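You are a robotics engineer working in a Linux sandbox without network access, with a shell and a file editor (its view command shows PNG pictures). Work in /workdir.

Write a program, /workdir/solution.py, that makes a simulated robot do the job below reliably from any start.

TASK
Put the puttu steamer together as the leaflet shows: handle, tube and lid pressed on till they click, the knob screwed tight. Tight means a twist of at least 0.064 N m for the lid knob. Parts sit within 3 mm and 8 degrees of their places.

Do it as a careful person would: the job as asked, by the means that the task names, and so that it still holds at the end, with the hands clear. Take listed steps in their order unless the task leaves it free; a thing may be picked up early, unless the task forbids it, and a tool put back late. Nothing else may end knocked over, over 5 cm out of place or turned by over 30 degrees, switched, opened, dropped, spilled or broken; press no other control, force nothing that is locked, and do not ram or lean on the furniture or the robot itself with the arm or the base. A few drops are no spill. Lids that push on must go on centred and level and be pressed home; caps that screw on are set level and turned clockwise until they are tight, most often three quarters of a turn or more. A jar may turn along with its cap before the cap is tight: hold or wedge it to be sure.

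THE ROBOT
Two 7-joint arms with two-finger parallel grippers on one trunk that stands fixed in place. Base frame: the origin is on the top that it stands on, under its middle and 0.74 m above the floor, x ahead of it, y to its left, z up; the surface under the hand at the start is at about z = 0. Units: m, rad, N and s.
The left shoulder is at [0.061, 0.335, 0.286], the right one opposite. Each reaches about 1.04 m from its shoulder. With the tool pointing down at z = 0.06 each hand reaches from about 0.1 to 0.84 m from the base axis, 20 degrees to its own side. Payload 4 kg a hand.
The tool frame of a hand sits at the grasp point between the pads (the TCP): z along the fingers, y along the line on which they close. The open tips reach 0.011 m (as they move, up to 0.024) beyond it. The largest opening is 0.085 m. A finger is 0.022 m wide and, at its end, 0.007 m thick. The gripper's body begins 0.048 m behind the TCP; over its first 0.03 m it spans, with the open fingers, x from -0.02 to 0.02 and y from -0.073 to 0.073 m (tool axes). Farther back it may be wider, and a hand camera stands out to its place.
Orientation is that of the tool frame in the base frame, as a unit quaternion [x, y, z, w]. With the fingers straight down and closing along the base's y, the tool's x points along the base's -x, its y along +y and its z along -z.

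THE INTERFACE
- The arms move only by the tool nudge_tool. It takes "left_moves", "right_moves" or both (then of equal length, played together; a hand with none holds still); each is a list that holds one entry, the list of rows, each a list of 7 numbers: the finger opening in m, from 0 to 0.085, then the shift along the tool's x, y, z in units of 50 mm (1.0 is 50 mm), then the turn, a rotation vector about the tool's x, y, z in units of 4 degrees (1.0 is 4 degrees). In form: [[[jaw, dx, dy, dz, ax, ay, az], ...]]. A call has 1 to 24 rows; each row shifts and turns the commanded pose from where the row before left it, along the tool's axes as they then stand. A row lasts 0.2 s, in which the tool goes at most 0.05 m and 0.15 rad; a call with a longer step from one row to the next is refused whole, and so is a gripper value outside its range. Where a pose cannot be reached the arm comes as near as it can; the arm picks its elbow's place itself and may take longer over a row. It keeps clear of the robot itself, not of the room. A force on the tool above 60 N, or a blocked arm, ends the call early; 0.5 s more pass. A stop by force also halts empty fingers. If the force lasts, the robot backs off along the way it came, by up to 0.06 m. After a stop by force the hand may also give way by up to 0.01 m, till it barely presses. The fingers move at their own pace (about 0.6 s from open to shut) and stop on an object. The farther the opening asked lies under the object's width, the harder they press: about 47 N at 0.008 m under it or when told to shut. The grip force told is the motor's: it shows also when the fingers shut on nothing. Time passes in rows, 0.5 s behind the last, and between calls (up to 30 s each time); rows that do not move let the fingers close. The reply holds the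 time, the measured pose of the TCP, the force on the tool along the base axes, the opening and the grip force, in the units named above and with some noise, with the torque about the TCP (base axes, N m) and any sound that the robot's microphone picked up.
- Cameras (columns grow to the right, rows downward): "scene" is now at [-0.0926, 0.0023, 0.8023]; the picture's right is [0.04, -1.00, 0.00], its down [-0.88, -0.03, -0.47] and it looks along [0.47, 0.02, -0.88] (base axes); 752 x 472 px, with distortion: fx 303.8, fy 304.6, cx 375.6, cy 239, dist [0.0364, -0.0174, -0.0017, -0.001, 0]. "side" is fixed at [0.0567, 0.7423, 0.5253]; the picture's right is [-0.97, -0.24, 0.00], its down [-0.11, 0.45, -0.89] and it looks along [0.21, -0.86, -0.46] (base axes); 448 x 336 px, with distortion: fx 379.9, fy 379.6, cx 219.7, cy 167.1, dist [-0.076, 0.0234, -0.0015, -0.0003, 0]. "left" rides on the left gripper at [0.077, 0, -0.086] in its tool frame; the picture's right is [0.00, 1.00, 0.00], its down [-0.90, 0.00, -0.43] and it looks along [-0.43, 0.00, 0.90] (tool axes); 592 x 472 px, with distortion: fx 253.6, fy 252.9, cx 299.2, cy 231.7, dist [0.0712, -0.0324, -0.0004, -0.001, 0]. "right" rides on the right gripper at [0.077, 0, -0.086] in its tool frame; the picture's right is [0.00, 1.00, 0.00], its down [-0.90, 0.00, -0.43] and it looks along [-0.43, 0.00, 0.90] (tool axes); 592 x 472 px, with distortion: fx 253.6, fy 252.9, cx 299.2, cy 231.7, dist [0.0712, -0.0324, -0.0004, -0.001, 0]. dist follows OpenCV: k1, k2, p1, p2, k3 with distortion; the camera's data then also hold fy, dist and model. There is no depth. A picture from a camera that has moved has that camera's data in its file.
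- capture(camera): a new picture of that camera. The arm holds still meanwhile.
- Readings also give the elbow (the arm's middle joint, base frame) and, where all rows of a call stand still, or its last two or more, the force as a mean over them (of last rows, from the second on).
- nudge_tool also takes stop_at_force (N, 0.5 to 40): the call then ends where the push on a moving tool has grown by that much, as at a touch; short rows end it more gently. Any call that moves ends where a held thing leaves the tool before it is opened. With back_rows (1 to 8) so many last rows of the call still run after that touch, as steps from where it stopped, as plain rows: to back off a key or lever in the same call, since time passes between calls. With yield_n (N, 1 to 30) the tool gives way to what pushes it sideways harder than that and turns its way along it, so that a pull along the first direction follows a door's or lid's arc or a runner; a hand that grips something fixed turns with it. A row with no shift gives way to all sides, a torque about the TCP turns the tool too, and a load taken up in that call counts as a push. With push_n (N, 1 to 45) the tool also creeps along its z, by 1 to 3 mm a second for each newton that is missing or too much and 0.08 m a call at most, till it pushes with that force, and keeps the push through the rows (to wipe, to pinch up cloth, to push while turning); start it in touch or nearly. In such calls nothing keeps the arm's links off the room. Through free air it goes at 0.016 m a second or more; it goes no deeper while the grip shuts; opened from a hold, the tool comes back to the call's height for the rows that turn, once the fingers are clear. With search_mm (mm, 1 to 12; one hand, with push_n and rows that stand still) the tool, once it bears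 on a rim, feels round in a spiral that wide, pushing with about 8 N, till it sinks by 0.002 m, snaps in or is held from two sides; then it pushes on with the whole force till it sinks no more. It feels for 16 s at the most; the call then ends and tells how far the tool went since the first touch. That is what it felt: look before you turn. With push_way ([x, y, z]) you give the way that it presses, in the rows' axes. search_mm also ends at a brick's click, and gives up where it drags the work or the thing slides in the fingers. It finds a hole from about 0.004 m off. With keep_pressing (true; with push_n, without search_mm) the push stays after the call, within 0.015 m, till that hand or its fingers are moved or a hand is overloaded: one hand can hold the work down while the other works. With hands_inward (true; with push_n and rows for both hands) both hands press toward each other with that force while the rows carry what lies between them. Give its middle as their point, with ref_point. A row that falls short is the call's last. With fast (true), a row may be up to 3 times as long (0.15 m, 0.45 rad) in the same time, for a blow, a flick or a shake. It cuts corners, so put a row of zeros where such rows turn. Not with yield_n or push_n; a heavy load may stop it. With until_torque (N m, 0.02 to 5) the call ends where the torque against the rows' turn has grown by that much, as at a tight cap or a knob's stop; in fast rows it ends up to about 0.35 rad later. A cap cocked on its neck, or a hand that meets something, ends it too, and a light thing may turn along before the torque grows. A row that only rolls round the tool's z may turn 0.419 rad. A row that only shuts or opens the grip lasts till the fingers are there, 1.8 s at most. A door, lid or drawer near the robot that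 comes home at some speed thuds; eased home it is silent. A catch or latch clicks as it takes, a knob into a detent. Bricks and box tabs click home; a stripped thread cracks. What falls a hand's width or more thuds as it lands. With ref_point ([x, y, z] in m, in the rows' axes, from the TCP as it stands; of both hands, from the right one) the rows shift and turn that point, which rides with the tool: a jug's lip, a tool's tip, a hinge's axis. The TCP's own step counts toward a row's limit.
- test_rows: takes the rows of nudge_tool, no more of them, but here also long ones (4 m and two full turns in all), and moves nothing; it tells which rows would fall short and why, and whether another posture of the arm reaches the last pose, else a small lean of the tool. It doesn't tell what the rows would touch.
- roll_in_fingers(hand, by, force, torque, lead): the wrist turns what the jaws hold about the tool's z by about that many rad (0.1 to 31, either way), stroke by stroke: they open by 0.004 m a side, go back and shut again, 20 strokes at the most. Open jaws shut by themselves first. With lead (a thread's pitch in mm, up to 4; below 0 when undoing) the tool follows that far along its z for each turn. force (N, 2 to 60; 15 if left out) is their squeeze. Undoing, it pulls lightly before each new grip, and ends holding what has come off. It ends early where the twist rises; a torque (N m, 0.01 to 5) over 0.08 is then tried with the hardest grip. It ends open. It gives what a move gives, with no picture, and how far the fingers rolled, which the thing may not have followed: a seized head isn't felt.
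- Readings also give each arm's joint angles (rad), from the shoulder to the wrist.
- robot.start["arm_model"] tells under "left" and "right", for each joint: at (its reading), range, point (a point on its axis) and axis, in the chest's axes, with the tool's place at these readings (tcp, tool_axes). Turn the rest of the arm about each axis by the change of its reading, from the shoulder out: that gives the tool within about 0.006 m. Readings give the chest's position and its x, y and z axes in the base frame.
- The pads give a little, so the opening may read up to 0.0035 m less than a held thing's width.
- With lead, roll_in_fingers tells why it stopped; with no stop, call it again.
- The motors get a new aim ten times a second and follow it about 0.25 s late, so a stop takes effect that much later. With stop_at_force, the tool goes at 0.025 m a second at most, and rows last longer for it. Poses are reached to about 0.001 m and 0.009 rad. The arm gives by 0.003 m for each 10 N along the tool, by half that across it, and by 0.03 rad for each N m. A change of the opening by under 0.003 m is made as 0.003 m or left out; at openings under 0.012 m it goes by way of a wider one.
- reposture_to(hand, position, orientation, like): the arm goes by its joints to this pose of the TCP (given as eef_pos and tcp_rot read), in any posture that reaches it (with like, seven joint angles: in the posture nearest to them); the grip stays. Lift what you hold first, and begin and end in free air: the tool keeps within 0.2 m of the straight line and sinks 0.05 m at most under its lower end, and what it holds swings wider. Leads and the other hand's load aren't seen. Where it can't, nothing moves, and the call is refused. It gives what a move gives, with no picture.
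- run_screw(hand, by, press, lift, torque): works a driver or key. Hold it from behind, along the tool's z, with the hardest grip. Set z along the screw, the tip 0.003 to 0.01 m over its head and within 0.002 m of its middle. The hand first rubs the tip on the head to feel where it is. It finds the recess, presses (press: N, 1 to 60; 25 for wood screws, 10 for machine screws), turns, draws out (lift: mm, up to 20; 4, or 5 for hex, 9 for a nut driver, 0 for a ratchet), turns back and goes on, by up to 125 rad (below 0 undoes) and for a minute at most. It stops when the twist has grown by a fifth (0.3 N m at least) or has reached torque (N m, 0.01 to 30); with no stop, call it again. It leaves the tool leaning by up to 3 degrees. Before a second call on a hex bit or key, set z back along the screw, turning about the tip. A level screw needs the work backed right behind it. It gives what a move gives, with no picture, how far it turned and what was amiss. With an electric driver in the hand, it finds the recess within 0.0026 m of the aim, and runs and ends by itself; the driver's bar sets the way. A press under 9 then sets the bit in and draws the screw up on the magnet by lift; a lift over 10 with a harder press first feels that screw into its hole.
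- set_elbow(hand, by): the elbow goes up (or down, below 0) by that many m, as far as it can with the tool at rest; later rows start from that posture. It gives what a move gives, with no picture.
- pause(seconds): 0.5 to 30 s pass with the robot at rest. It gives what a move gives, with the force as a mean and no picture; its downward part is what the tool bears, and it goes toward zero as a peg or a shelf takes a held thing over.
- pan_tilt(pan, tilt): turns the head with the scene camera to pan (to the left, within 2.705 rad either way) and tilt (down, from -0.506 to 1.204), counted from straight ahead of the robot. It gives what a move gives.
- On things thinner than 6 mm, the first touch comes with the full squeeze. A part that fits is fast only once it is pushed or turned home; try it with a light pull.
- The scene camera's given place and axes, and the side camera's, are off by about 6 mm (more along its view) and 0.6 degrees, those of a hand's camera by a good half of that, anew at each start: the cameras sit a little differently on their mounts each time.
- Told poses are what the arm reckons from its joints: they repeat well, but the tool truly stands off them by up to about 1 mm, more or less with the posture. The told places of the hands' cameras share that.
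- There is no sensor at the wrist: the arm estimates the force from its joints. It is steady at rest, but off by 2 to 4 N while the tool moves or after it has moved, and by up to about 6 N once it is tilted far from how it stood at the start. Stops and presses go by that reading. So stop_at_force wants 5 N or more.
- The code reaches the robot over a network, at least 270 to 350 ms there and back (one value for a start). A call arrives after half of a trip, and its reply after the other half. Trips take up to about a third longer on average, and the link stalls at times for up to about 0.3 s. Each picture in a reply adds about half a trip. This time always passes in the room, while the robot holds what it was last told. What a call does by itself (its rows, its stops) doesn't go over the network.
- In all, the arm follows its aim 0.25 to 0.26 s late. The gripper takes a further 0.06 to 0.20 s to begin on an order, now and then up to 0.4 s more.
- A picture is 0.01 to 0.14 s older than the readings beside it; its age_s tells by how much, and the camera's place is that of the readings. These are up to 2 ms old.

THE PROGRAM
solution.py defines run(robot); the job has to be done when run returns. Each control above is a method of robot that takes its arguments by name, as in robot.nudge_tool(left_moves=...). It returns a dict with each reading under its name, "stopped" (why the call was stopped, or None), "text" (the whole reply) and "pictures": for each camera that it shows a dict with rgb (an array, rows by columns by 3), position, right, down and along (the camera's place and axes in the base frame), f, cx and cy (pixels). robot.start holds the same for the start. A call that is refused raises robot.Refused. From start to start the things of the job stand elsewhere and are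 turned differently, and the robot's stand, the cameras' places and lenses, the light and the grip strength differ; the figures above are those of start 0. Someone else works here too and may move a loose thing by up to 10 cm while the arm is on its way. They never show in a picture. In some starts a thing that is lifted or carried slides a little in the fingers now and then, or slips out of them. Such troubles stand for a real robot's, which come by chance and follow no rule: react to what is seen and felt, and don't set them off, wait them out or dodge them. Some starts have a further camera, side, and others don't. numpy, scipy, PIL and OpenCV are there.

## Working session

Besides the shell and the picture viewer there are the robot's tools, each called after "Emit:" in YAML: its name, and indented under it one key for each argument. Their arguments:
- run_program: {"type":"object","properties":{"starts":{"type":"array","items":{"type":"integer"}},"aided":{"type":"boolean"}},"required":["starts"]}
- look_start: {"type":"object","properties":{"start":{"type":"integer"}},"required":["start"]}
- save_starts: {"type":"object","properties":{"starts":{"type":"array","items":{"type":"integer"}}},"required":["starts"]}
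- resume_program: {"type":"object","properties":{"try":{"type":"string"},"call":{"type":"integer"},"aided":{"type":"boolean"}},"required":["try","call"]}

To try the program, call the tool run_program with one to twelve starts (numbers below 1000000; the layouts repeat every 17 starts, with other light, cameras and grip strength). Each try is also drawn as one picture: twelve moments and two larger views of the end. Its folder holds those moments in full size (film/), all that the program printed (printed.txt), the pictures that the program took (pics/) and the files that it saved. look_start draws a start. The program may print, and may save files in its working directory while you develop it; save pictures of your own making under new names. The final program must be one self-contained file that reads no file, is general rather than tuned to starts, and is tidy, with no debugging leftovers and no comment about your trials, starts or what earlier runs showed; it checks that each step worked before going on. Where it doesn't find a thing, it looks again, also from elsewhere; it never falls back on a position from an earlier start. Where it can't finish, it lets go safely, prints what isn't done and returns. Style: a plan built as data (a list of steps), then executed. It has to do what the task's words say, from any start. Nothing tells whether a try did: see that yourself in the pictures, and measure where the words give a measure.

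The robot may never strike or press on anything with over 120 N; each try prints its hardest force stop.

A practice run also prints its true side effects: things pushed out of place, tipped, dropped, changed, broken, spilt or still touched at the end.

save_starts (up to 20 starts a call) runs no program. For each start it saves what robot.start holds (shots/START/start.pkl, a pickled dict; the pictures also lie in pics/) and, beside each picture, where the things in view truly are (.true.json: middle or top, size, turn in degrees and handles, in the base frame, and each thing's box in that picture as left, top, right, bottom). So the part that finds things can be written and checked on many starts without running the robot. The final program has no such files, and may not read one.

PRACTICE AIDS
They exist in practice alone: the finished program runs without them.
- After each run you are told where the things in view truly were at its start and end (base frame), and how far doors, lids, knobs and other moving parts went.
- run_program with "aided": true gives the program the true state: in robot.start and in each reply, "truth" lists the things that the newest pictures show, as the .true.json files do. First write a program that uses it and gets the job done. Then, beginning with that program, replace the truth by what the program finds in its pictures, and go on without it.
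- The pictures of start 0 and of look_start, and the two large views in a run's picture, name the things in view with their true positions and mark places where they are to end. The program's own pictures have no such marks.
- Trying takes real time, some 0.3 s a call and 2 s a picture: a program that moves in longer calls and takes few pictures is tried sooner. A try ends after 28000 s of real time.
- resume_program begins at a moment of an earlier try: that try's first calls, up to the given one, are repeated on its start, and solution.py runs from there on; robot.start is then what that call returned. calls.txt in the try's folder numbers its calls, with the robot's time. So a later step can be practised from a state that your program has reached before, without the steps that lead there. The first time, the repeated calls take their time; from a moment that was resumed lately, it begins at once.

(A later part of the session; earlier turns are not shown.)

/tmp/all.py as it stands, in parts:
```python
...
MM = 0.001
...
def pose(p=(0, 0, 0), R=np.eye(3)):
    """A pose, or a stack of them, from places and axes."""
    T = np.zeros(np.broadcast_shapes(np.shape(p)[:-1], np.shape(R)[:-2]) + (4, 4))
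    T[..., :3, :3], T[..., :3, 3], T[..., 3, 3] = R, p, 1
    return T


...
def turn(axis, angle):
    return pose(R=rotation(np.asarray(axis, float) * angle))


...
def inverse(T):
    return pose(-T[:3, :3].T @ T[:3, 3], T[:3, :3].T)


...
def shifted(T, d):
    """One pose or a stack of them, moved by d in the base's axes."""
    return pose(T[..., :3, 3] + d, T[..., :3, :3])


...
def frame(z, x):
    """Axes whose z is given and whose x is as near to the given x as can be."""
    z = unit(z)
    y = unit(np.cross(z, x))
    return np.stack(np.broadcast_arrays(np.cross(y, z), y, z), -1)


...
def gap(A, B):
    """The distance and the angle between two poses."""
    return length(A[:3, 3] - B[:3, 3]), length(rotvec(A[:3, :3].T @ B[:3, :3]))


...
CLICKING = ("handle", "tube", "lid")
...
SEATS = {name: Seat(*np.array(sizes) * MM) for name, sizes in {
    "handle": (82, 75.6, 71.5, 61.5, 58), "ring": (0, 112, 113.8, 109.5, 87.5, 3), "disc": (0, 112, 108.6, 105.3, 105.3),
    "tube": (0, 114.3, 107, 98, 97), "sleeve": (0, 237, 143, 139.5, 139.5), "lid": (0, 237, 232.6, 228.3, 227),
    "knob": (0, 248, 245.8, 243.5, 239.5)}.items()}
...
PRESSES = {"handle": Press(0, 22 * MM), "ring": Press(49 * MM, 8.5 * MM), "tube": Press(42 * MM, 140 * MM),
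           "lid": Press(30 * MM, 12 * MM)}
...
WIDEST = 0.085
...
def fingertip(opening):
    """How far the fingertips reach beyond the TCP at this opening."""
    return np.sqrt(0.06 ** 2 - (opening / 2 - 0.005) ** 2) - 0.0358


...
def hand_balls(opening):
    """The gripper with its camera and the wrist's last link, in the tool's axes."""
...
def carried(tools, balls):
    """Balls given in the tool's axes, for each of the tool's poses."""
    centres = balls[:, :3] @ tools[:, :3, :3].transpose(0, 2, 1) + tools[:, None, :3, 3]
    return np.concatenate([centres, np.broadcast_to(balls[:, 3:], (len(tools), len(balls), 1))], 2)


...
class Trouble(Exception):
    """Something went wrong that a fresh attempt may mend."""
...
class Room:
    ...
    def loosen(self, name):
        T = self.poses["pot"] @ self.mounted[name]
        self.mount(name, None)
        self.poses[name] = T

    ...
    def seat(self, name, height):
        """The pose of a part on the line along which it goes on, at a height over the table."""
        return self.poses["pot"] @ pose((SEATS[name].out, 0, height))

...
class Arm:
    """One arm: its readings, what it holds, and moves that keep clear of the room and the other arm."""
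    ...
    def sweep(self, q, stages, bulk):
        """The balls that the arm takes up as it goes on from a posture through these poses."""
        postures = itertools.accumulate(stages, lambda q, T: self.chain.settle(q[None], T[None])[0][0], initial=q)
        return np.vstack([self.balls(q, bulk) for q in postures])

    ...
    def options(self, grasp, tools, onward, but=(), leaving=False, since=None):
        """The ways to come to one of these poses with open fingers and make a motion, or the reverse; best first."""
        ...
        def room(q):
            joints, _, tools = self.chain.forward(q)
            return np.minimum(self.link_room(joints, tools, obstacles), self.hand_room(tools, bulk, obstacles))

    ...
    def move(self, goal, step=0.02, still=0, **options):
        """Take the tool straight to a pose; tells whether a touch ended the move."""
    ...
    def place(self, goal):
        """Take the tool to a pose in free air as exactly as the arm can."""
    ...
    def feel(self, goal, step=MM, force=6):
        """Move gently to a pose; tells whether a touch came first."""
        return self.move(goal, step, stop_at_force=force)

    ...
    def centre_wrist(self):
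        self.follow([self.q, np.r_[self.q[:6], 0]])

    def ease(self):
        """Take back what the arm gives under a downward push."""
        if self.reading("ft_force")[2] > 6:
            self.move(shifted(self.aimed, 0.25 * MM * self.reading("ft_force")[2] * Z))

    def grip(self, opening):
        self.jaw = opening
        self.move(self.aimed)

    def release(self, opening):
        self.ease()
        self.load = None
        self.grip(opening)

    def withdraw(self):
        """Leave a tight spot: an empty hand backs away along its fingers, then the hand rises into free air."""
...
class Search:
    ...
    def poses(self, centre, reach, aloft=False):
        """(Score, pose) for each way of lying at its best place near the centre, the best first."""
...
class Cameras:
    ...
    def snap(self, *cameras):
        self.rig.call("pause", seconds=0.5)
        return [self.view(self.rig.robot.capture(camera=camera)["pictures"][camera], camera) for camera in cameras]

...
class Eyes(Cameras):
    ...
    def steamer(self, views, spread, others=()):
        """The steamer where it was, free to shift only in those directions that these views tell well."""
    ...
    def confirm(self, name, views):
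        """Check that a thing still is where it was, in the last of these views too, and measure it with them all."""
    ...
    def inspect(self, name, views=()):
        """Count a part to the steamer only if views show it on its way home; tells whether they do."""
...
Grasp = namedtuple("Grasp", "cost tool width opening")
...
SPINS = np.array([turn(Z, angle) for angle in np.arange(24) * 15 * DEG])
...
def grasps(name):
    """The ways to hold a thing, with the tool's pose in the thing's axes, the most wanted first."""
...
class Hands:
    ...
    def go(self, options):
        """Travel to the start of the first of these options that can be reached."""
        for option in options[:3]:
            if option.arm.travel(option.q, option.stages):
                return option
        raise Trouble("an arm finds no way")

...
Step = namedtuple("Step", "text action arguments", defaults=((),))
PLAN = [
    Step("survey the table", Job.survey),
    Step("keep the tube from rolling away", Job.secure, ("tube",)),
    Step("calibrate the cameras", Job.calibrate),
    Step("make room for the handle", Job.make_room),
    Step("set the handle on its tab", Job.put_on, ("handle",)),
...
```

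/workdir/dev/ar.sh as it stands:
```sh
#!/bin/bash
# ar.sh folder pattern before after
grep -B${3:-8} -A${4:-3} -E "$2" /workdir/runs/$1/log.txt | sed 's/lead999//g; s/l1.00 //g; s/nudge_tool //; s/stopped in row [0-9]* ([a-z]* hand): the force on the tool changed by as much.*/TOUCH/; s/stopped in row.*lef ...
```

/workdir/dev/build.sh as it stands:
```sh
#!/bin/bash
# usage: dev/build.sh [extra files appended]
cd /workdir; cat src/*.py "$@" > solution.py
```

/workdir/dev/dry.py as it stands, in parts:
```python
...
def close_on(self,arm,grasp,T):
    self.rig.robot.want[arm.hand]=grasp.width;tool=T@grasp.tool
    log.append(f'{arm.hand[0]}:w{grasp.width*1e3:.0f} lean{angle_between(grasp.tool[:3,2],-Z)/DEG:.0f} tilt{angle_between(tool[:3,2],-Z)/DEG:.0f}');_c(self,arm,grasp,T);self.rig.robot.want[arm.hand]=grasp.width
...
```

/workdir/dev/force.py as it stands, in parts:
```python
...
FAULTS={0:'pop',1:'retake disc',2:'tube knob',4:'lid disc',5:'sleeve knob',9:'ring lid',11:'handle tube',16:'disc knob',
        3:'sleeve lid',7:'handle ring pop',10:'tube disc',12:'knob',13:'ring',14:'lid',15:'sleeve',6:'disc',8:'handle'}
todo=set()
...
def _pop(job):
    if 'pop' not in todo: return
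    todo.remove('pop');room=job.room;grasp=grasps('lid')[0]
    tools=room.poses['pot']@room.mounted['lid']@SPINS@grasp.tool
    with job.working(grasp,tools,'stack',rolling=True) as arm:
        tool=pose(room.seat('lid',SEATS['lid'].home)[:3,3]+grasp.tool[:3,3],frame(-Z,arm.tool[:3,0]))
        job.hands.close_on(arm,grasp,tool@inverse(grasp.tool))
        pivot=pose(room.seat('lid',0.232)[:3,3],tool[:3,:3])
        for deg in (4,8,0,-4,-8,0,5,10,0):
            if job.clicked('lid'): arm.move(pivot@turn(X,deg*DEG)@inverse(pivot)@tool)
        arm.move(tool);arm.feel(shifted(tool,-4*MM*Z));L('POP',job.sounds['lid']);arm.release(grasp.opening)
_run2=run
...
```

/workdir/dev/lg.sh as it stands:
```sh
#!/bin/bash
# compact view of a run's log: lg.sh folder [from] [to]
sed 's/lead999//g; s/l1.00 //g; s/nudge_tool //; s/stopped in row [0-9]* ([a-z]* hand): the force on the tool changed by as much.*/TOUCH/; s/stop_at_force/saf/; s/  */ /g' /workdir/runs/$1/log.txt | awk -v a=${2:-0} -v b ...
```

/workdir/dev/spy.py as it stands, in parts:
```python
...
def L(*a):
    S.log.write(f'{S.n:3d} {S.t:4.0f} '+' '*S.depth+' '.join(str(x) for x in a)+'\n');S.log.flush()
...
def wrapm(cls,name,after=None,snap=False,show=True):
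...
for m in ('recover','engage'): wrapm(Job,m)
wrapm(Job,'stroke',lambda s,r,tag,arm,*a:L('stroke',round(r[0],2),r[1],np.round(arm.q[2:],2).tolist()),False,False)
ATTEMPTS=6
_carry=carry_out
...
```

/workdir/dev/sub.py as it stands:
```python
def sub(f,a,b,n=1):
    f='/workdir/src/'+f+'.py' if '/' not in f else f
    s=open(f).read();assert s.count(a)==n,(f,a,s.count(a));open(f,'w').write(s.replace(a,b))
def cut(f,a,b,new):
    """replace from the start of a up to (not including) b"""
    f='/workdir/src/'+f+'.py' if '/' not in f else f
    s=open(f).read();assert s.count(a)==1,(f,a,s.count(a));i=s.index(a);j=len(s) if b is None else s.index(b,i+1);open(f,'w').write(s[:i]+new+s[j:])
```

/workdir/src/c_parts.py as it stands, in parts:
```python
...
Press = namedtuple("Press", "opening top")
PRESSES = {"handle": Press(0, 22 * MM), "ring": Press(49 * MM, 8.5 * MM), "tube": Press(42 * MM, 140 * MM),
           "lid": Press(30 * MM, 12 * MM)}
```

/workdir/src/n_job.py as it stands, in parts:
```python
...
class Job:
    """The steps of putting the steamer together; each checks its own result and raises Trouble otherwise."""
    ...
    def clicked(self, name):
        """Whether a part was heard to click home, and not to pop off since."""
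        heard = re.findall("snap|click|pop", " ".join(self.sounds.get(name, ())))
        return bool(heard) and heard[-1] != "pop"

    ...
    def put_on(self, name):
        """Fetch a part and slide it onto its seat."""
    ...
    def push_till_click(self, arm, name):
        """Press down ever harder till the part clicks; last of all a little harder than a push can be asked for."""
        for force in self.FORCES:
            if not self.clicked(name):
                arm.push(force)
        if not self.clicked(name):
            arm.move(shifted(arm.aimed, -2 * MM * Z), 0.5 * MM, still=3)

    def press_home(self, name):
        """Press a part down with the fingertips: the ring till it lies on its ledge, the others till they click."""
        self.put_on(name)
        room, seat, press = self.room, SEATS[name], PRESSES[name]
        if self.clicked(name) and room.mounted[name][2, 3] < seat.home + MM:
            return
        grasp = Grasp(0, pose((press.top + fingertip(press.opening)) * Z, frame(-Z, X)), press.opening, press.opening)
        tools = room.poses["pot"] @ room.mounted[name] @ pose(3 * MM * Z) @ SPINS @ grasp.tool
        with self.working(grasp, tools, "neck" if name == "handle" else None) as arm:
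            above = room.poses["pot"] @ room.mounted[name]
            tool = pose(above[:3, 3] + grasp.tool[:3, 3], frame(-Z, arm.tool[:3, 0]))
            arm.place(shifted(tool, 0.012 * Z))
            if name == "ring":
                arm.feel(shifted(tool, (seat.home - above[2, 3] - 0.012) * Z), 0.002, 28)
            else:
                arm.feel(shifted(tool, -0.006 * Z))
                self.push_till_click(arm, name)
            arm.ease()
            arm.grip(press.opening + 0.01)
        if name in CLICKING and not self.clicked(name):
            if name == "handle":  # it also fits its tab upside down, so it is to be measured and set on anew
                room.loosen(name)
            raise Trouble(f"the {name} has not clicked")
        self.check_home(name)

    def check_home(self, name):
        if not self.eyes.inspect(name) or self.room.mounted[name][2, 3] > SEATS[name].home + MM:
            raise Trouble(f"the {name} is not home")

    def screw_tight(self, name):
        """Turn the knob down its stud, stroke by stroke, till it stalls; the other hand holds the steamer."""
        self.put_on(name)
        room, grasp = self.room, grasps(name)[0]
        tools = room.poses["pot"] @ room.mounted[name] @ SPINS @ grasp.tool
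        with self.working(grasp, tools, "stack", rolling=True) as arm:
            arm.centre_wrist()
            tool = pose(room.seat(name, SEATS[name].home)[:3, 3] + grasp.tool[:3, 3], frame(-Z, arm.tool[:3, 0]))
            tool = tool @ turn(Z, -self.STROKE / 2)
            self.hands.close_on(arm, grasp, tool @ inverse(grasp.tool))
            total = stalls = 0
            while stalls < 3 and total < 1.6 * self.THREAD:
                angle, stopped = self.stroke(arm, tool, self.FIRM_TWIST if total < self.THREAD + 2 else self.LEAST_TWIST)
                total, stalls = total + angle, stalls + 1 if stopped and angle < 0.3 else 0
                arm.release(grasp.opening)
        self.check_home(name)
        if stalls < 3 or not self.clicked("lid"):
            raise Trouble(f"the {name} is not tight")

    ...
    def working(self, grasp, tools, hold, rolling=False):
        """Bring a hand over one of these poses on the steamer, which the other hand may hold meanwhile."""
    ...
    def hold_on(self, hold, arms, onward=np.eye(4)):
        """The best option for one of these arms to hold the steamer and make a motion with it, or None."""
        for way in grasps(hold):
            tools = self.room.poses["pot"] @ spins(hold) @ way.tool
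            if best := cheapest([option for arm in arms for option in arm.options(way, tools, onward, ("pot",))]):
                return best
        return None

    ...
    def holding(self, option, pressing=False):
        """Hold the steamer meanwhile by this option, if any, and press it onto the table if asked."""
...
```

```bash
cd /workdir; W=170 dev/lg.sh 037_start61 0 110 | grep -v "^[0-9]* [0-9]* find.*\(lid\|knob\|disc\|sleeve\)" | head -60; grep -h "left the tool" runs/037_start*/log.txt | wc -l; for s in 57 63; do W=150 dev/ar.sh 037_start$s "left the tool" 2 0; done
```

```text
 0 0 layout 10 {'disc', 'tube'} /workdir/runs/037_start61
 0 0 ===== survey the table cpu1
 3 3 find #0 leaflet 3 -> leaflet s0.42 w0.21 l0.70 ev76 @[ 608.5 -181.5 132.5] 
 3 3 find #1 pot 3 -> pot s0.35 w0.31 l0.58 ev98 @[321.4 -67.5 56.1] e[-2.8 2.8] yaw+68.1
 3 3 find #2 tube 3 -> tube s0.39 w0.29 l0.58 ev93 @[370.3 141.8 44. ] e[-1.7 0.8 6. ] tilt 91.5/91.0
 3 3 stirs #6 tube cpu5
 7 9 = False
 7 9 ===== keep the tube from rolling away cpu5
 7 9 ===== calibrate the cameras cpu5
 7 9 calibrate cpu5
 52 98 meas #7 pot 8 -> pot s0.27 w0.05 l0.50 ev-192 @[275.6 -83.5 56.4] e[-0.2 -2.7] yaw+0.2
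 52 98 . pot s0.43 w0.04 l0.50 ev1256 @[275.7 -80.7 56.4] e[-0.3 0.4] yaw-0.2 9
 52 98 meas #8 pot 8 -> pot s0.42 w0.04 l0.51 ev1168 @[275.8 -80.6 56.2] e[-0.2 0.4] yaw-0.2
 52 98 . pot s0.43 w0.04 l0.51 ev1268 @[275.7 -80.7 56.3] e[-0.3 0.4] yaw-0.2 9
 52 98 !! TROUBLE the views of the pot do not agree
 52 98 PRINT calibrate the cameras: the views of the pot do not agree
 52 98 recover cpu38
 55 132 find #9 leaflet 1 -> leaflet s0.58 w0.58 ev93 @[ 610. -178.5 132.5] 
 55 132 find #10 pot 1 -> pot s0.51 w0.51 l0.52 ev115 @[276.4 -81.1 56. ] e[ 0.3 -0.1] yaw-0.1
 55 132 find #11 tube 1 -> tube s0.49 w0.49 ev65 @[374.2 142.1 34.8] e[ 2.2 1.1 -3.2] tilt 90.4/91.0
 55 132 stirs #15 tube cpu39
 59 134 = False
 59 134 calibrate cpu39
103 230 meas #16 pot 8 -> pot s0.30 w0.24 l0.61 ev60 lead854 @[274.9 -82.9 55.5] e[-1.1 -2.2] yaw+0.1
103 230 . pot s0.49 w0.41 l0.61 ev2212 lead854 @[276.1 -81. 56.4] e[0.1 0. ] yaw-0.1 9
103 230 meas #17 pot 8 -> pot s0.49 w0.41 ev2188 @[276.1 -81. 56.5] e[0. 0.1] yaw-0.1
103 230 . pot s0.49 w0.41 ev2231 @[276.1 -80.9 56.6] e[0.1 0.1] yaw-0.1 9
103 230 mounts ('scene', array([-0.7, -0.5, -3.3, -0.2, 0. , -0.2])) ('left', array([ 0.6, 4.5, -5.9, -0.1, 0.1, -0.1])) ('right', array([-2.3, 1.9, 4.7, 0.1, -0. , -0. ]
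103 230 find #21 leaflet 9 -> leaflet s0.49 w0.53 l0.67 ev102 @[ 603.7 -179.6 132.5] 
103 230 find #22 tube 9 -> tube s0.49 w0.29 l0.63 ev403 @[373. 143.4 36.7] e[ 1. 2.4 -1.3] tilt 91.1/91.0
103 230 find #23 ring 9 -> ring s0.62 w0.53 l0.65 ev508 @[209.4 102. 14.3] e[-0.6 1. -0.7] tilt 0.5/0.0
103 230 find #25 handle 9 -> handle s0.40 w0.33 l0.62 ev248 @[ 218. -249.2 19.1] e[-2. -2.2 -1.9] tilt 90.4/0.0
103 230 ===== make room for the handle cpu94
103 230 turn 25
109 270 confirm #29 pot cpu94
109 270 . pot s0.49 w0.49 ev302 @[276. -80.6 56.5] e[-0.1 0.5] yaw-0.2 1
6
 20 32 held left w51.5/52.0 lean60 tilt33 off [ 0.3 -0.5 -0.5]
 22 35 set_down left cpu7
 23 37 > reposture_to left {} z 189.5 F [1.2 0.8 0.8] w 0.0 {'stopped': 'stopped (left hand): the held thing left the tool; the commanded pose is now 
--
164 324 > right {'saf': 9} z 41.2 F [-0.2 -1.1 0. ] w 25.0 {}
165 326 held right w8.2/7.0 lean0 tilt17 off [ 0.3 -0.1 -0.3]
168 331 > reposture_to right {} z 171.8 F [-1.2 -0.1 -0.5] w 0.0 {'stopped': 'stopped (right hand): the held thing left the tool; the commanded pose i
--
304 580 > right {'saf': 9} z 38.0 F [-1.4 0.7 0.8] w 32.0 {}
305 581 held right w12.1/12.0 lean0 tilt1 off [-0.1 -0.2 0.4]
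308 586 > reposture_to right {} z 128.1 F [-2.1 0.1 -0.3] w 0.0 {'stopped': 'stopped (right hand): the held thing left the tool; the commanded pose is
--
379 707 > left {'saf': 9} z 40.6 F [-0.3 1.5 0.4] w 84.6 {}
380 709 held left w51.5/52.0 lean60 tilt36 off [0.1 0.2 0.5]
385 720 > reposture_to left {} z 152.0 F [2.2 1.5 1.3] w 0.0 {'stopped': 'stopped (left hand): the held thing left the tool; the commanded pose is now
 70 168 > left {'saf': 9} z 41.9 F [ 0.7 -0.1 1.3] w 46.5 {}
 71 170 held left w26.0/26.0 lean0 tilt1 off [-0.1 -0.3 0.1]
 73 174 > left {} z 111.8 F [ 0.3 -1.6 0.9] w 0.0 {'stopped': 'LEFT
```

```bash
cd /workdir; export OMP_NUM_THREADS=1 OPENBLAS_NUM_THREADS=1; PYTHONPATH=dev python - <<'E'
from sub import *
cut('src/n_job.py','    def press_home(self, name):','    def screw_tight(self, name):','''    def press_home(self, name):
        """Press a part down: the ring till it lies on its ledge, the others till they click."""
        self.put_on(name)
        if self.clicked(name) and self.is_home(name):
            return
        if name in CLICKING:
            self.rig.sounds = self.sounds.setdefault(name, [])
        if name in ("tube", "lid") and not self.clicked(name):
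            self.lift_and_press(name)
        if not self.clicked(name):
            self.press_on_top(name)
        if name in CLICKING and not self.clicked(name):
            if name == "handle":  # it also fits its tab upside down, so it is to be measured and set on anew
                self.room.loosen(name)
            raise Trouble(f"the {name} has not clicked")
        self.check_home(name)

    def lift_and_press(self, name):
        """Grip a part from above, lift it a little and press it on afresh."""
        grasp = next(grasp for grasp in grasps(name) if grasp.tool[2, 2] < -0.99)
        with self.working(name, grasp) as arm:
            self.hands.close_on(arm, grasp, self.over(arm, name, grasp) @ inverse(grasp.tool))
            arm.move(shifted(arm.aimed, 5 * MM * Z))
            self.push_till_click(arm, name)
            arm.release(grasp.opening)

    def press_on_top(self, name):
        """Press a part down with the fingertips."""
        opening, top = PRESSES[name]
        grasp = Grasp(0, pose((top + fingertip(opening)) * Z, frame(-Z, X)), opening, opening)
        with self.working(name, grasp, "neck" if name == "handle" else None, touching=True) as arm:
            tool = self.over(arm, name, grasp)
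            arm.place(shifted(tool, 0.012 * Z))
            if name == "ring":
                arm.feel(shifted(tool, (SEATS[name].home - self.room.mounted[name][2, 3] - 0.012) * Z), 0.002, 28)
            else:
                arm.feel(shifted(tool, -0.006 * Z))
                self.push_till_click(arm, name)
            arm.ease()
            arm.grip(opening + 0.01)

    def over(self, arm, name, grasp):
        """The pose of this grasp from above on a part of the steamer, with the hand turned as it now is."""
        foot = self.room.poses["pot"] @ self.room.mounted[name][:, 3]
        return pose(foot[:3] + grasp.tool[:3, 3], frame(-Z, arm.tool[:3, 0]))

    def is_home(self, name):
        return self.room.mounted[name][2, 3] < SEATS[name].home + MM

    def check_home(self, name):
        if not (self.eyes.inspect(name) and self.is_home(name)):
            raise Trouble(f"the {name} is not home")

''')
E
sed -n '/def screw_tight/,/def hold_on/p' src/n_job.py; cat dev/sub.py; cat dev/dry.py
```

```text
    def screw_tight(self, name):
        """Turn the knob down its stud, stroke by stroke, till it stalls; the other hand holds the steamer."""
        self.put_on(name)
        room, grasp = self.room, grasps(name)[0]
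        tools = room.poses["pot"] @ room.mounted[name] @ SPINS @ grasp.tool
        with self.working(grasp, tools, "stack", rolling=True) as arm:
            arm.centre_wrist()
            tool = pose(room.seat(name, SEATS[name].home)[:3, 3] + grasp.tool[:3, 3], frame(-Z, arm.tool[:3, 0]))
            tool = tool @ turn(Z, -self.STROKE / 2)
            self.hands.close_on(arm, grasp, tool @ inverse(grasp.tool))
            total = stalls = 0
            while stalls < 3 and total < 1.6 * self.THREAD:
                angle, stopped = self.stroke(arm, tool, self.FIRM_TWIST if total < self.THREAD + 2 else self.LEAST_TWIST)
                total, stalls = total + angle, stalls + 1 if stopped and angle < 0.3 else 0
                arm.release(grasp.opening)
        self.check_home(name)
        if stalls < 3 or not self.clicked("lid"):
            raise Trouble(f"the {name} is not tight")

    def stroke(self, arm, tool, limit):
        """Grip the knob and turn it, pressing so that the lid stays on; the angle, and whether the twist ended it."""
        if arm.jaw:
            arm.place(tool)
            arm.grip(0)
        stopped = arm.move(arm.aimed @ turn(Z, self.STROKE), push_n=8, until_torque=limit)
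        if not self.clicked("lid"):  # a lid that has popped has to be lifted before it can click again
            arm.ease()
            arm.move(shifted(arm.aimed, 5 * MM * Z))
            self.push_till_click(arm, "lid")
        return gap(tool, arm.tool)[1], stopped

    @contextlib.contextmanager
    def working(self, grasp, tools, hold, rolling=False):
        """Bring a hand over one of these poses on the steamer, which the other hand may hold meanwhile."""
        work, steady = self.share_out(grasp, tools, hold, rolling)
        with self.holding(steady, pressing=hold == "neck"):
            work.arm.grip(grasp.opening)
            self.hands.go([work])
            try:
                work.arm.move(work.stages[1])
                self.eyes.confirm("pot", self.eyes.snap(work.arm.hand))
                yield work.arm
            finally:
                work.arm.withdraw()

    def share_out(self, grasp, tools, hold, rolling):
        """The best option for the working hand and, if the steamer is to be held, one that suits it for the other."""
        pairs, opened = [], hand_balls(grasp.opening)
        for arm in self.rig.arms:
            for work in arm.options(grasp, tools, pose(0.05 * Z), ("pot",) if rolling else ())[:12:3]:
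                arm.claim = arm.sweep(work.q, work.stages, opened)
                if rolling:
                    arm.claim = np.vstack([arm.claim, *carried(tools[::2], opened)])
                steady = hold and self.hold_on(hold, [arm.other])
                arm.claim = None
                if steady or not hold:
                    pairs.append((work.cost + (steady.cost if hold else 0), work, steady))
        if not pairs:
            raise Trouble("the hands cannot get at the steamer")
        return min(pairs, key=lambda pair: pair[0])[1:]

    def hold_on(self, hold, arms, onward=np.eye(4)):
def sub(f,a,b,n=1):
    f='/workdir/src/'+f+'.py' if '/' not in f else f
    s=open(f).read();assert s.count(a)==n,(f,a,s.count(a));open(f,'w').write(s.replace(a,b))
def cut(f,a,b,new):
    """replace from the start of a up to (not including) b"""
    f='/workdir/src/'+f+'.py' if '/' not in f else f
    s=open(f).read();assert s.count(a)==1,(f,a,s.count(a));i=s.index(a);j=len(s) if b is None else s.index(b,i+1);open(f,'w').write(s[:i]+new+s[j:])
"""Offline run of the whole plan with perfect eyes and a kinematic robot."""
exec(open('/workdir/dev/data.py').read())
import mock
W=pickle.load(open('/workdir/dev/worlds.pkl','rb'))
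class M(mock.Mock):
    want=0
    def pause(m,seconds): m.r['time_s']+=seconds;return dict(m.r)
    def capture(m,camera): m.pics+=1;return {'pictures':{camera:m.start['pictures'][camera]}}
    def nudge_tool(m,**k):
        if 'until_torque' in k:
            m.strokes=getattr(m,'strokes',0)+1
            if m.strokes>2: return dict(m.r,stopped='the torque grew')
        try: r=super().nudge_tool(**k)
        except AssertionError: return dict(m.r,**{'out of reach':1})
        for h in HANDS:
            if h+'_moves' in k and k[h+'_moves'][0][-1][0]==0: r[h+'_gripper_width']=m.r[h+'_gripper_width']=m.want.get(h,0)
            elif h+'_moves' in k and m.shut.get(h): m.want[h]=0
            if h+'_moves' in k: m.shut[h]=k[h+'_moves'][0][-1][0]==0
            if m.C[h].slack(np.array(m.r[h+'_joint angles']))<0: print('   LIMIT',h,np.array(m.r[h+'_joint angles']))
        r['heard']='snap' if 'push_n' in k else None
        return r
    def roll_in_fingers(m,**k): return dict(m.r,**{'fingers rolled':3})
def fakeview(self,picture,camera):
    T=self.rig.arms[HANDS.index(camera)].tool@LENS if camera in HANDS else np.eye(4)
    return types.SimpleNamespace(pose=T,eye=T[:3,3])
Cameras.view=fakeview
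def measure_table(room,view): room.back,room.right,room.left=world['table']
def update(self,views,names=(),near=None):
    if near is None: self.room.poses.update({k:world['poses'][k] for k in names if k not in self.room.mounted and k not in self.room.poses})
Eyes.update=update
def find_boards(self,views): self.room.boards=world['boards']
Eyes.find_boards=find_boards
def calibrate(self):
    for arm in self.rig.arms:
        own,target=[],self.room.poses['pot'][:3,3]+0.08*Z
        for _ in range(4): own.append(self.look(target,0.2,(15,35,50),unlike(own,target,roll=1.2),'pot',arm))
    return self.glance()
Eyes.calibrate=calibrate
def study(self,name,place):
    views=[]
    for _ in range(2): views.append(self.look(place,0.15+self.room.shape(name).radius,(10,25,40),unlike(views,place),name))
    return views
Eyes.study=study;Eyes.stirs=lambda s,k,v:n==6;Eyes.spot=lambda *a,**k:None;Eyes.confirm=lambda *a:None;Eyes.gauge=lambda *a,**k:None
def examine(self,name,views):
    s=SEATS[name];self.room.mount(name,pose((s.out,0,s.home if name in seen else s.loose)));seen.add(name);return True
Eyes.examine=examine
_c=Hands.close_on
def close_on(self,arm,grasp,T):
    self.rig.robot.want[arm.hand]=grasp.width;tool=T@grasp.tool
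    log.append(f'{arm.hand[0]}:w{grasp.width*1e3:.0f} lean{angle_between(grasp.tool[:3,2],-Z)/DEG:.0f} tilt{angle_between(tool[:3,2],-Z)/DEG:.0f}');_c(self,arm,grasp,T);self.rig.robot.want[arm.hand]=grasp.width
Hands.close_on=close_on
_p=print
def print(*a,**k):
    if not (a and isinstance(a[0],dict)): _p(*a,**k)
ATTEMPTS=2
_r=Job.roomy_turn
def roomy(s):
    a=_r(s);log.append(f'turn{a/DEG:.0f}');return a
Job.roomy_turn=roomy
def displace(room,name,rng):
    for _ in range(200):
        T=shifted(room.poses[name],heading(rng.uniform(0,6.3))*rng.uniform(0.05,0.1));sh=room.shape(name);P=apply(T,sh.points)
        if all(s.distance(apply(inverse(U),P)).min()>(0.008 if o!='board' else 0 if name=='pot' else -1) for o,s,U in room.things(but=(name,))) and apart(np.c_[P,0*P[:,0]],job.rig.fixed).min()>0.01:
            room.poses[name]=T;log.append(f'MOVED {name} to {T[:2,3]}');return
_w=Eyes.watch_seat
def watch(self,arm):
    if seed and not moved:
        moved.append(1);displace(self.room,'pot',np.random.default_rng(seed));raise Trouble('pot moved')
    _w(self,arm)
Eyes.watch_seat=watch
for n in map(int,sys.argv[1:]):
    seed,n=n//100*n,n%100;moved=[];ATTEMPTS=4 if seed else 2
    world=W[n];seen=set();m=M(types.SimpleNamespace(**globals()),n);m.want={};m.shut={};m.pics=0;job=Job(m);log=[];t00=time.process_time()
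    for step in PLAN:
        t0=time.process_time();ok=carry_out(job,step)
        if step.arguments: log.append(f'[{step.arguments[0]} {time.process_time()-t0:.0f}s]')
        if not ok: log.append('FAILED');break
    print(n,' '.join(log),f"| calls {m.calls} pics {m.pics} sim {m.r['time_s']:.0f} cpu {time.process_time()-t00:.0f}",flush=True)
```

```bash
cd /workdir; export OMP_NUM_THREADS=1 OPENBLAS_NUM_THREADS=1; PYTHONPATH=dev python - <<'E'
from sub import *
cut('src/n_job.py','    def lift_and_press(self, name):','    def hold_on(self, hold','''    def lift_and_press(self, name):
        """Grip a part from above, lift it a little and press it on afresh."""
        grasp = next(grasp for grasp in grasps(name) if grasp.tool[2, 2] < -0.99)
        with self.working(name, grasp) as arm:
            self.hands.close_on(arm, grasp, self.from_above(arm, name, grasp, self.height(name)) @ inverse(grasp.tool))
            arm.move(shifted(arm.aimed, 5 * MM * Z))
            self.push_till_click(arm, name)
            arm.release(grasp.opening)

    def press_on_top(self, name):
        """Press a part down with the fingertips."""
        opening, top = PRESSES[name]
        grasp = Grasp(0, pose((top + fingertip(opening)) * Z, frame(-Z, X)), opening, opening)
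        with self.working(name, grasp, "neck" if name == "handle" else None) as arm:
            tool = self.from_above(arm, name, grasp, self.height(name))
            arm.place(shifted(tool, 0.012 * Z))
            if name == "ring":
                arm.feel(self.from_above(arm, name, grasp, SEATS[name].home - 0.012), 0.002, 28)
            else:
                arm.feel(shifted(tool, -0.006 * Z))
                self.push_till_click(arm, name)
            arm.ease()
            arm.grip(opening + 0.01)

    def from_above(self, arm, name, grasp, height):
        """The pose of an upright grasp on a part at this height on its seat, with the hand turned as it now is."""
        return pose(self.room.seat(name, height)[:3, 3] + grasp.tool[:3, 3], frame(-Z, arm.tool[:3, 0]))

    def height(self, name):
        return self.room.mounted[name][2, 3]

    def is_home(self, name):
        return self.height(name) < SEATS[name].home + MM

    def check_home(self, name):
        if not (self.eyes.inspect(name) and self.is_home(name)):
            raise Trouble(f"the {name} is not home")

    def screw_tight(self, name):
        """Turn the knob down its stud, stroke by stroke, till it stalls; the other hand holds the steamer."""
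        self.press_home("lid")
        self.put_on(name)
        grasp, total, stalls = grasps(name)[0], 0, 0
        with self.working(name, grasp, "stack") as arm:
            arm.centre_wrist()
            tool = self.from_above(arm, name, grasp, SEATS[name].home) @ turn(Z, -self.STROKE / 2)
            self.hands.close_on(arm, grasp, tool @ inverse(grasp.tool))
            while arm.jaw == 0 or (stalls < 3 and total < 1.6 * self.THREAD and self.clicked("lid")):
                angle, stopped = self.stroke(arm, tool, self.FIRM_TWIST if total < self.THREAD + 2 else self.LEAST_TWIST)
                total, stalls = total + angle, stalls + 1 if stopped and angle < 0.3 else 0
                arm.release(grasp.opening)
        self.check_home(name)
        if stalls < 3 or not self.clicked("lid"):
            raise Trouble(f"the {name} is not tight")

    def stroke(self, arm, tool, limit):
        """Grip the knob and turn it, pressing so that the lid stays on; the angle, and whether the twist ended it."""
        if arm.jaw:
            arm.place(tool)
            arm.grip(0)
        stopped = arm.move(arm.aimed @ turn(Z, self.STROKE), push_n=8, until_torque=limit)
        return gap(tool, arm.tool)[1], stopped

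    @contextlib.contextmanager
    def working(self, name, grasp, hold=None):
        """Bring a hand over a part of the steamer, which the other hand may hold meanwhile."""
        work, steady = self.share_out(name, grasp, hold)
        with self.holding(steady, pressing=hold == "neck"):
            work.arm.grip(grasp.opening)
            self.hands.go([work])
            try:
                work.arm.move(work.stages[1])
                self.eyes.confirm("pot", self.eyes.snap(work.arm.hand))
                yield work.arm
            finally:
                work.arm.withdraw()

    def share_out(self, name, grasp, hold):
        """The best option for the working hand and, if the steamer is to be held, one that suits it for the other."""
        tools = self.room.seat(name, self.height(name) + 3 * MM) @ SPINS @ grasp.tool
        pairs, opened, gripped = [], hand_balls(grasp.opening), ("pot",) if grasp.width < grasp.opening else ()
        for arm in self.rig.arms:
            for work in arm.options(grasp, tools, pose(0.05 * Z), gripped)[:12:3]:
                arm.claim = arm.sweep(work.q, work.stages, opened)
                if name == "knob":
                    arm.claim = np.vstack([arm.claim, *carried(tools[::2], opened)])
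                steady = hold and self.hold_on(hold, [arm.other])
                arm.claim = None
                if steady or not hold:
                    pairs.append((work.cost + (steady.cost if hold else 0), work, steady))
        if not pairs:
            raise Trouble("the hands cannot get at the steamer")
        return min(pairs, key=lambda pair: pair[0])[1:]

''')
sub('src/c_parts.py','"lid": Press(30 * MM, 12 * MM)','"lid": Press(38 * MM, 12 * MM)')
sub('dev/force.py',"""    tools=room.poses['pot']@room.mounted['lid']@SPINS@grasp.tool
    with job.working(grasp,tools,'stack',rolling=True) as arm:""","""    with job.working('lid',grasp,'stack') as arm:""")
E
grep -n "def screw_tight" -A12 src/n_job.py | head -5
```

```text
262:    def screw_tight(self, name):
263-        """Turn the knob down its stud, stroke by stroke, till it stalls; the other hand holds the steamer."""
264-        self.press_home("lid")
265-        self.put_on(name)
266-        grasp, total, stalls = grasps(name)[0], 0, 0
```

```bash
cd /workdir; export OMP_NUM_THREADS=1 OPENBLAS_NUM_THREADS=1; PYTHONPATH=dev python - <<'E'
from sub import *
sub('src/n_job.py','''        self.press_home("lid")
        self.put_on(name)
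''','''        self.put_on(name)
        self.press_home("lid")
''')
sub('src/n_job.py','''            while arm.jaw == 0 or (stalls < 3 and total < 1.6 * self.THREAD and self.clicked("lid")):
                angle, stopped = self.stroke(arm, tool, self.FIRM_TWIST if total < self.THREAD + 2 else self.LEAST_TWIST)
                total, stalls = total + angle, stalls + 1 if stopped and angle < 0.3 else 0
                arm.release(grasp.opening)
''','''            while stalls < 3 and total < 1.6 * self.THREAD and self.clicked("lid"):
                if total:
                    arm.release(grasp.opening)
                    arm.place(tool)
                    arm.grip(0)
                limit = self.FIRM_TWIST if total < self.THREAD + 2 else self.LEAST_TWIST
                stopped = arm.move(arm.aimed @ turn(Z, self.STROKE), push_n=8, until_torque=limit)
                angle = gap(tool, arm.tool)[1]
                total, stalls = total + angle, stalls + 1 if stopped and angle < 0.3 else 0
''')
cut('src/n_job.py','    def stroke(self, arm, tool, limit):','    @contextlib.contextmanager\n    def working','')
sub('src/n_job.py','''        """Turn the knob down its stud, stroke by stroke, till it stalls; the other hand holds the steamer."""''','''        """Turn the knob down its stud till it stalls, pressing so that the lid stays on; the other hand holds the tube."""''')
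sub('src/n_job.py','''            finally:
                work.arm.withdraw()
''','''            finally:
                work.arm.release(min(grasp.opening + 0.01, WIDEST))
                work.arm.withdraw()
''')
sub('src/n_job.py','''            self.push_till_click(arm, name)
            arm.release(grasp.opening)
''','''            self.push_till_click(arm, name)
''')
sub('src/n_job.py','''                self.push_till_click(arm, name)
            arm.ease()
            arm.grip(opening + 0.01)
''','''                self.push_till_click(arm, name)
''')
sub('dev/spy.py',"""wrapm(Job,'stroke',lambda s,r,tag,arm,*a:L('stroke',round(r[0],2),r[1],np.round(arm.q[2:],2).tolist()),False,False)
""","""_move=Arm.move
def move(self,goal,*a,**k):
    t=self.tool;r=_move(self,goal,*a,**k)
    if 'until_torque' in k: L('stroke',round(gap(t,self.tool)[1],2),r,np.round(self.q[2:],2).tolist())
    return r
Arm.move=move
for m in ('lift_and_press','press_on_top'): wrapm(Job,m)
""")
E
cat > dev/pop.py <<'E'


# ==== practice only: short plan with a popped lid (after force.py) ====
def _top(job):
    job.rig.sounds=job.sounds['lid']=[];job.press_on_top('lid');job.sounds['lid'].append('snap')
def _tube(job):
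    job.sounds['tube'].append('pop');job.lift_and_press('tube');job.press_on_top('tube');job.sounds['tube'].append('snap')
_run3=run
def run(robot):
    for k in FAULTS: FAULTS[k]='pop'
    PLAN[3:-3]=[Step('tube',Job.put_on,('tube',)),Step('TUBE',_tube),Step('lid',Job.put_on,('lid',))]
    PLAN.insert(-1,Step('TOP',_top))
    import builtins
    global _run2
    todo.add('pop');PLAN.insert(-4,Step('POP',_pop));_run2(robot)
E
python dev/dry.py 0 5 9 2>&1 | tail -4 | cut -c1-50,380-; dev/build.sh dev/spy.py dev/force.py dev/pop.py
```

```text
0 [tube 0s] turn0 l:w26 lean0 tilt0 [handle 1s] r:
5 [tube 0s] turn-25 l:w46 lean25 tilt25 turn0 l:w238 pics 105 sim 655 cpu 15
9 [tube 0s] turn-70 l:w46 lean25 tilt25 turn-20 l:lt0 [knob 1s] | calls 338 pics 108 sim 613 cpu 16
```

Emit:
run_program:
  starts: [68]
  aided: true

```text
start 68: the program ran to its end; ended at 778 s after 369 calls; force stops 0; side effects: none; picture: runs/038_start68/film.png
truly, at the start (base frame, m): puttu pot middle [0.234, -0.038, 0.056], turned -108.0 degrees; gasket ring middle [0.334, 0.18, 0.015], turned 72.0 degrees; steam disc middle [0.249, 0.257, 0.023], turned -41.0 degrees; wooden grip sleeve middle [0.435, -0.218, 0.039], turned 47.0 degrees; puttu tube middle [0.453, 0.073, 0.028], turned -77.0 degrees; tube lid middle [0.373, -0.331, 0.021], turned 37.0 degrees; lid knob middle [0.293, -0.267, 0.021], turned -111.0 degrees; pot handle middle [0.21, -0.313, 0.021], turned -178.0 degrees; puttu steamer leaflet middle [0.609, -0.179, 0.133], turned -85.0 degrees; parts board middle [0.324, -0.257, 0.005], turned -89.0 degrees; parts board middle [0.338, 0.238, 0.005], turned -93.0 degrees
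truly, at the end (base frame, m): puttu pot middle [0.441, 0.043, 0.054], turned -17.0 degrees; gasket ring middle [0.335, 0.181, 0.015], turned 72.0 degrees; steam disc middle [0.25, 0.258, 0.023], turned -41.0 degrees; wooden grip sleeve middle [0.435, -0.218, 0.039], turned 47.0 degrees; puttu tube middle [0.453, 0.153, 0.045], turned -2.0 degrees; tube lid middle [0.373, -0.331, 0.021], turned 37.0 degrees; lid knob middle [0.293, -0.267, 0.021], turned -111.0 degrees; pot handle middle [0.21, -0.313, 0.021], turned -178.0 degrees
TUBE: the pot is not where it was
TUBE: the pot is not where it was
TUBE: the pot is nowhere to be seen
TUBE: the pot is nowhere to be seen
TUBE: the pot is nowhere to be seen
TUBE: the pot is nowhere to be seen
Not done: TUBE; lid; POP; set the knob on its stud; screw the knob tight; TOP
```

```bash
cd /workdir; W=170 dev/lg.sh 038_start68 95 135 | head -50
```

```text
 95 199 > right {'push_n': 20} z 203.3 F [-1.1 -0.5 20.4] w 50.8 {}
 96 201 > right {'push_n': 28} z 202.3 F [-0.5 -2.6 27.2] w 50.8 {'heard': 'snap'}
102 207 inspect tube cpu65
102 207 examine #28 tube cpu65
102 207 . pot s0.25 w0.05 ev-55 @[234.6 -38.1 56.8] e[ 0.5 -0.1] yaw-0.1 2
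102 207 . pot s0.38 w0.38 ev65 @[234.6 -38.1 56.8] e[ 0.5 -0.1] yaw-0.1 | tube s0.55 w0.54 ev507 @[237.8 -27.2 167.7] e[-0.2 -0.2 0.7] tilt 0.1/0.0 2
102 207 . pot s0.38 w0.38 ev69 @[234.4 -37.7 56.8] e[0.3 0.3] yaw-0.2 | tube s0.26 w0.24 ev-97 @[238. -26.9 172.3] e[-0. 0.1 5.3] tilt 0.2/0.0 2
102 207 . pot s0.37 w0.37 ev58 @[234.6 -38.1 56.8] e[ 0.6 -0.2] yaw-0.1 | tube s0.34 w0.28 ev95 @[238. -27.2 177.1] e[-0. -0.2 10.1] tilt 0.0/0.0 2
102 207 . pot s0.36 w0.36 ev54 @[234.6 -38.1 56.8] e[ 0.6 -0.2] yaw-0.1 | tube s0.30 w0.25 ev16 @[237.9 -27.2 184. ] e[-0.1 -0.2 17. ] tilt 0.1/0.0 2
102 207 = True [ 0. 0. 97.]
102 207 ===== TUBE cpu65
102 207 lift_and_press tube cpu65
108 216 confirm #29 pot cpu65
108 216 . pot s0.58 w0.58 ev395 @[233.8 -38. 119.3] e[-0.3 -0.1] yaw-0.1 1
110 221 > right {'saf': 9} z 237.8 F [-0.8 2. 1.7] w 80.4 {}
111 222 held right w52.0/52.0 lean0 tilt0 off [0.6 0.2 0.1]
113 225 > right {'push_n': 12} z 238.0 F [-2.6 -1.9 12.4] w 52.0 {}
114 227 > right {'push_n': 20} z 237.9 F [-3.5 -3.4 18.9] w 52.0 {}
115 228 > right {'push_n': 28} z 233.3 F [-1.7 -3.4 24. ] w 52.0 {}
116 230 > right {'push_n': 36} z 221.0 F [-1.8 -1.5 22.9] w 51.6 {}
117 231 > right {'push_n': 45} z 208.1 F [-1.2 -5.2 40. ] w 51.6 {}
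122 239 press_on_top tube cpu66
127 245 confirm #30 pot cpu66
127 245 . pot s0.16 w0.16 ev-181 @[234.5 -38.1 119.3] e[-2.7 -3.1] yaw-0.1 1
127 245 !! TROUBLE the pot is not where it was
128 247 PRINT TUBE: the pot is not where it was
128 247 recover cpu66
128 247 locate pot cpu66
133 255 meas #31 pot 1 -> pot s0.57 w0.57 ev401 lead70 @[226.6 -34.9 119.2] e[-0.8 0.2] yaw+0.9
```

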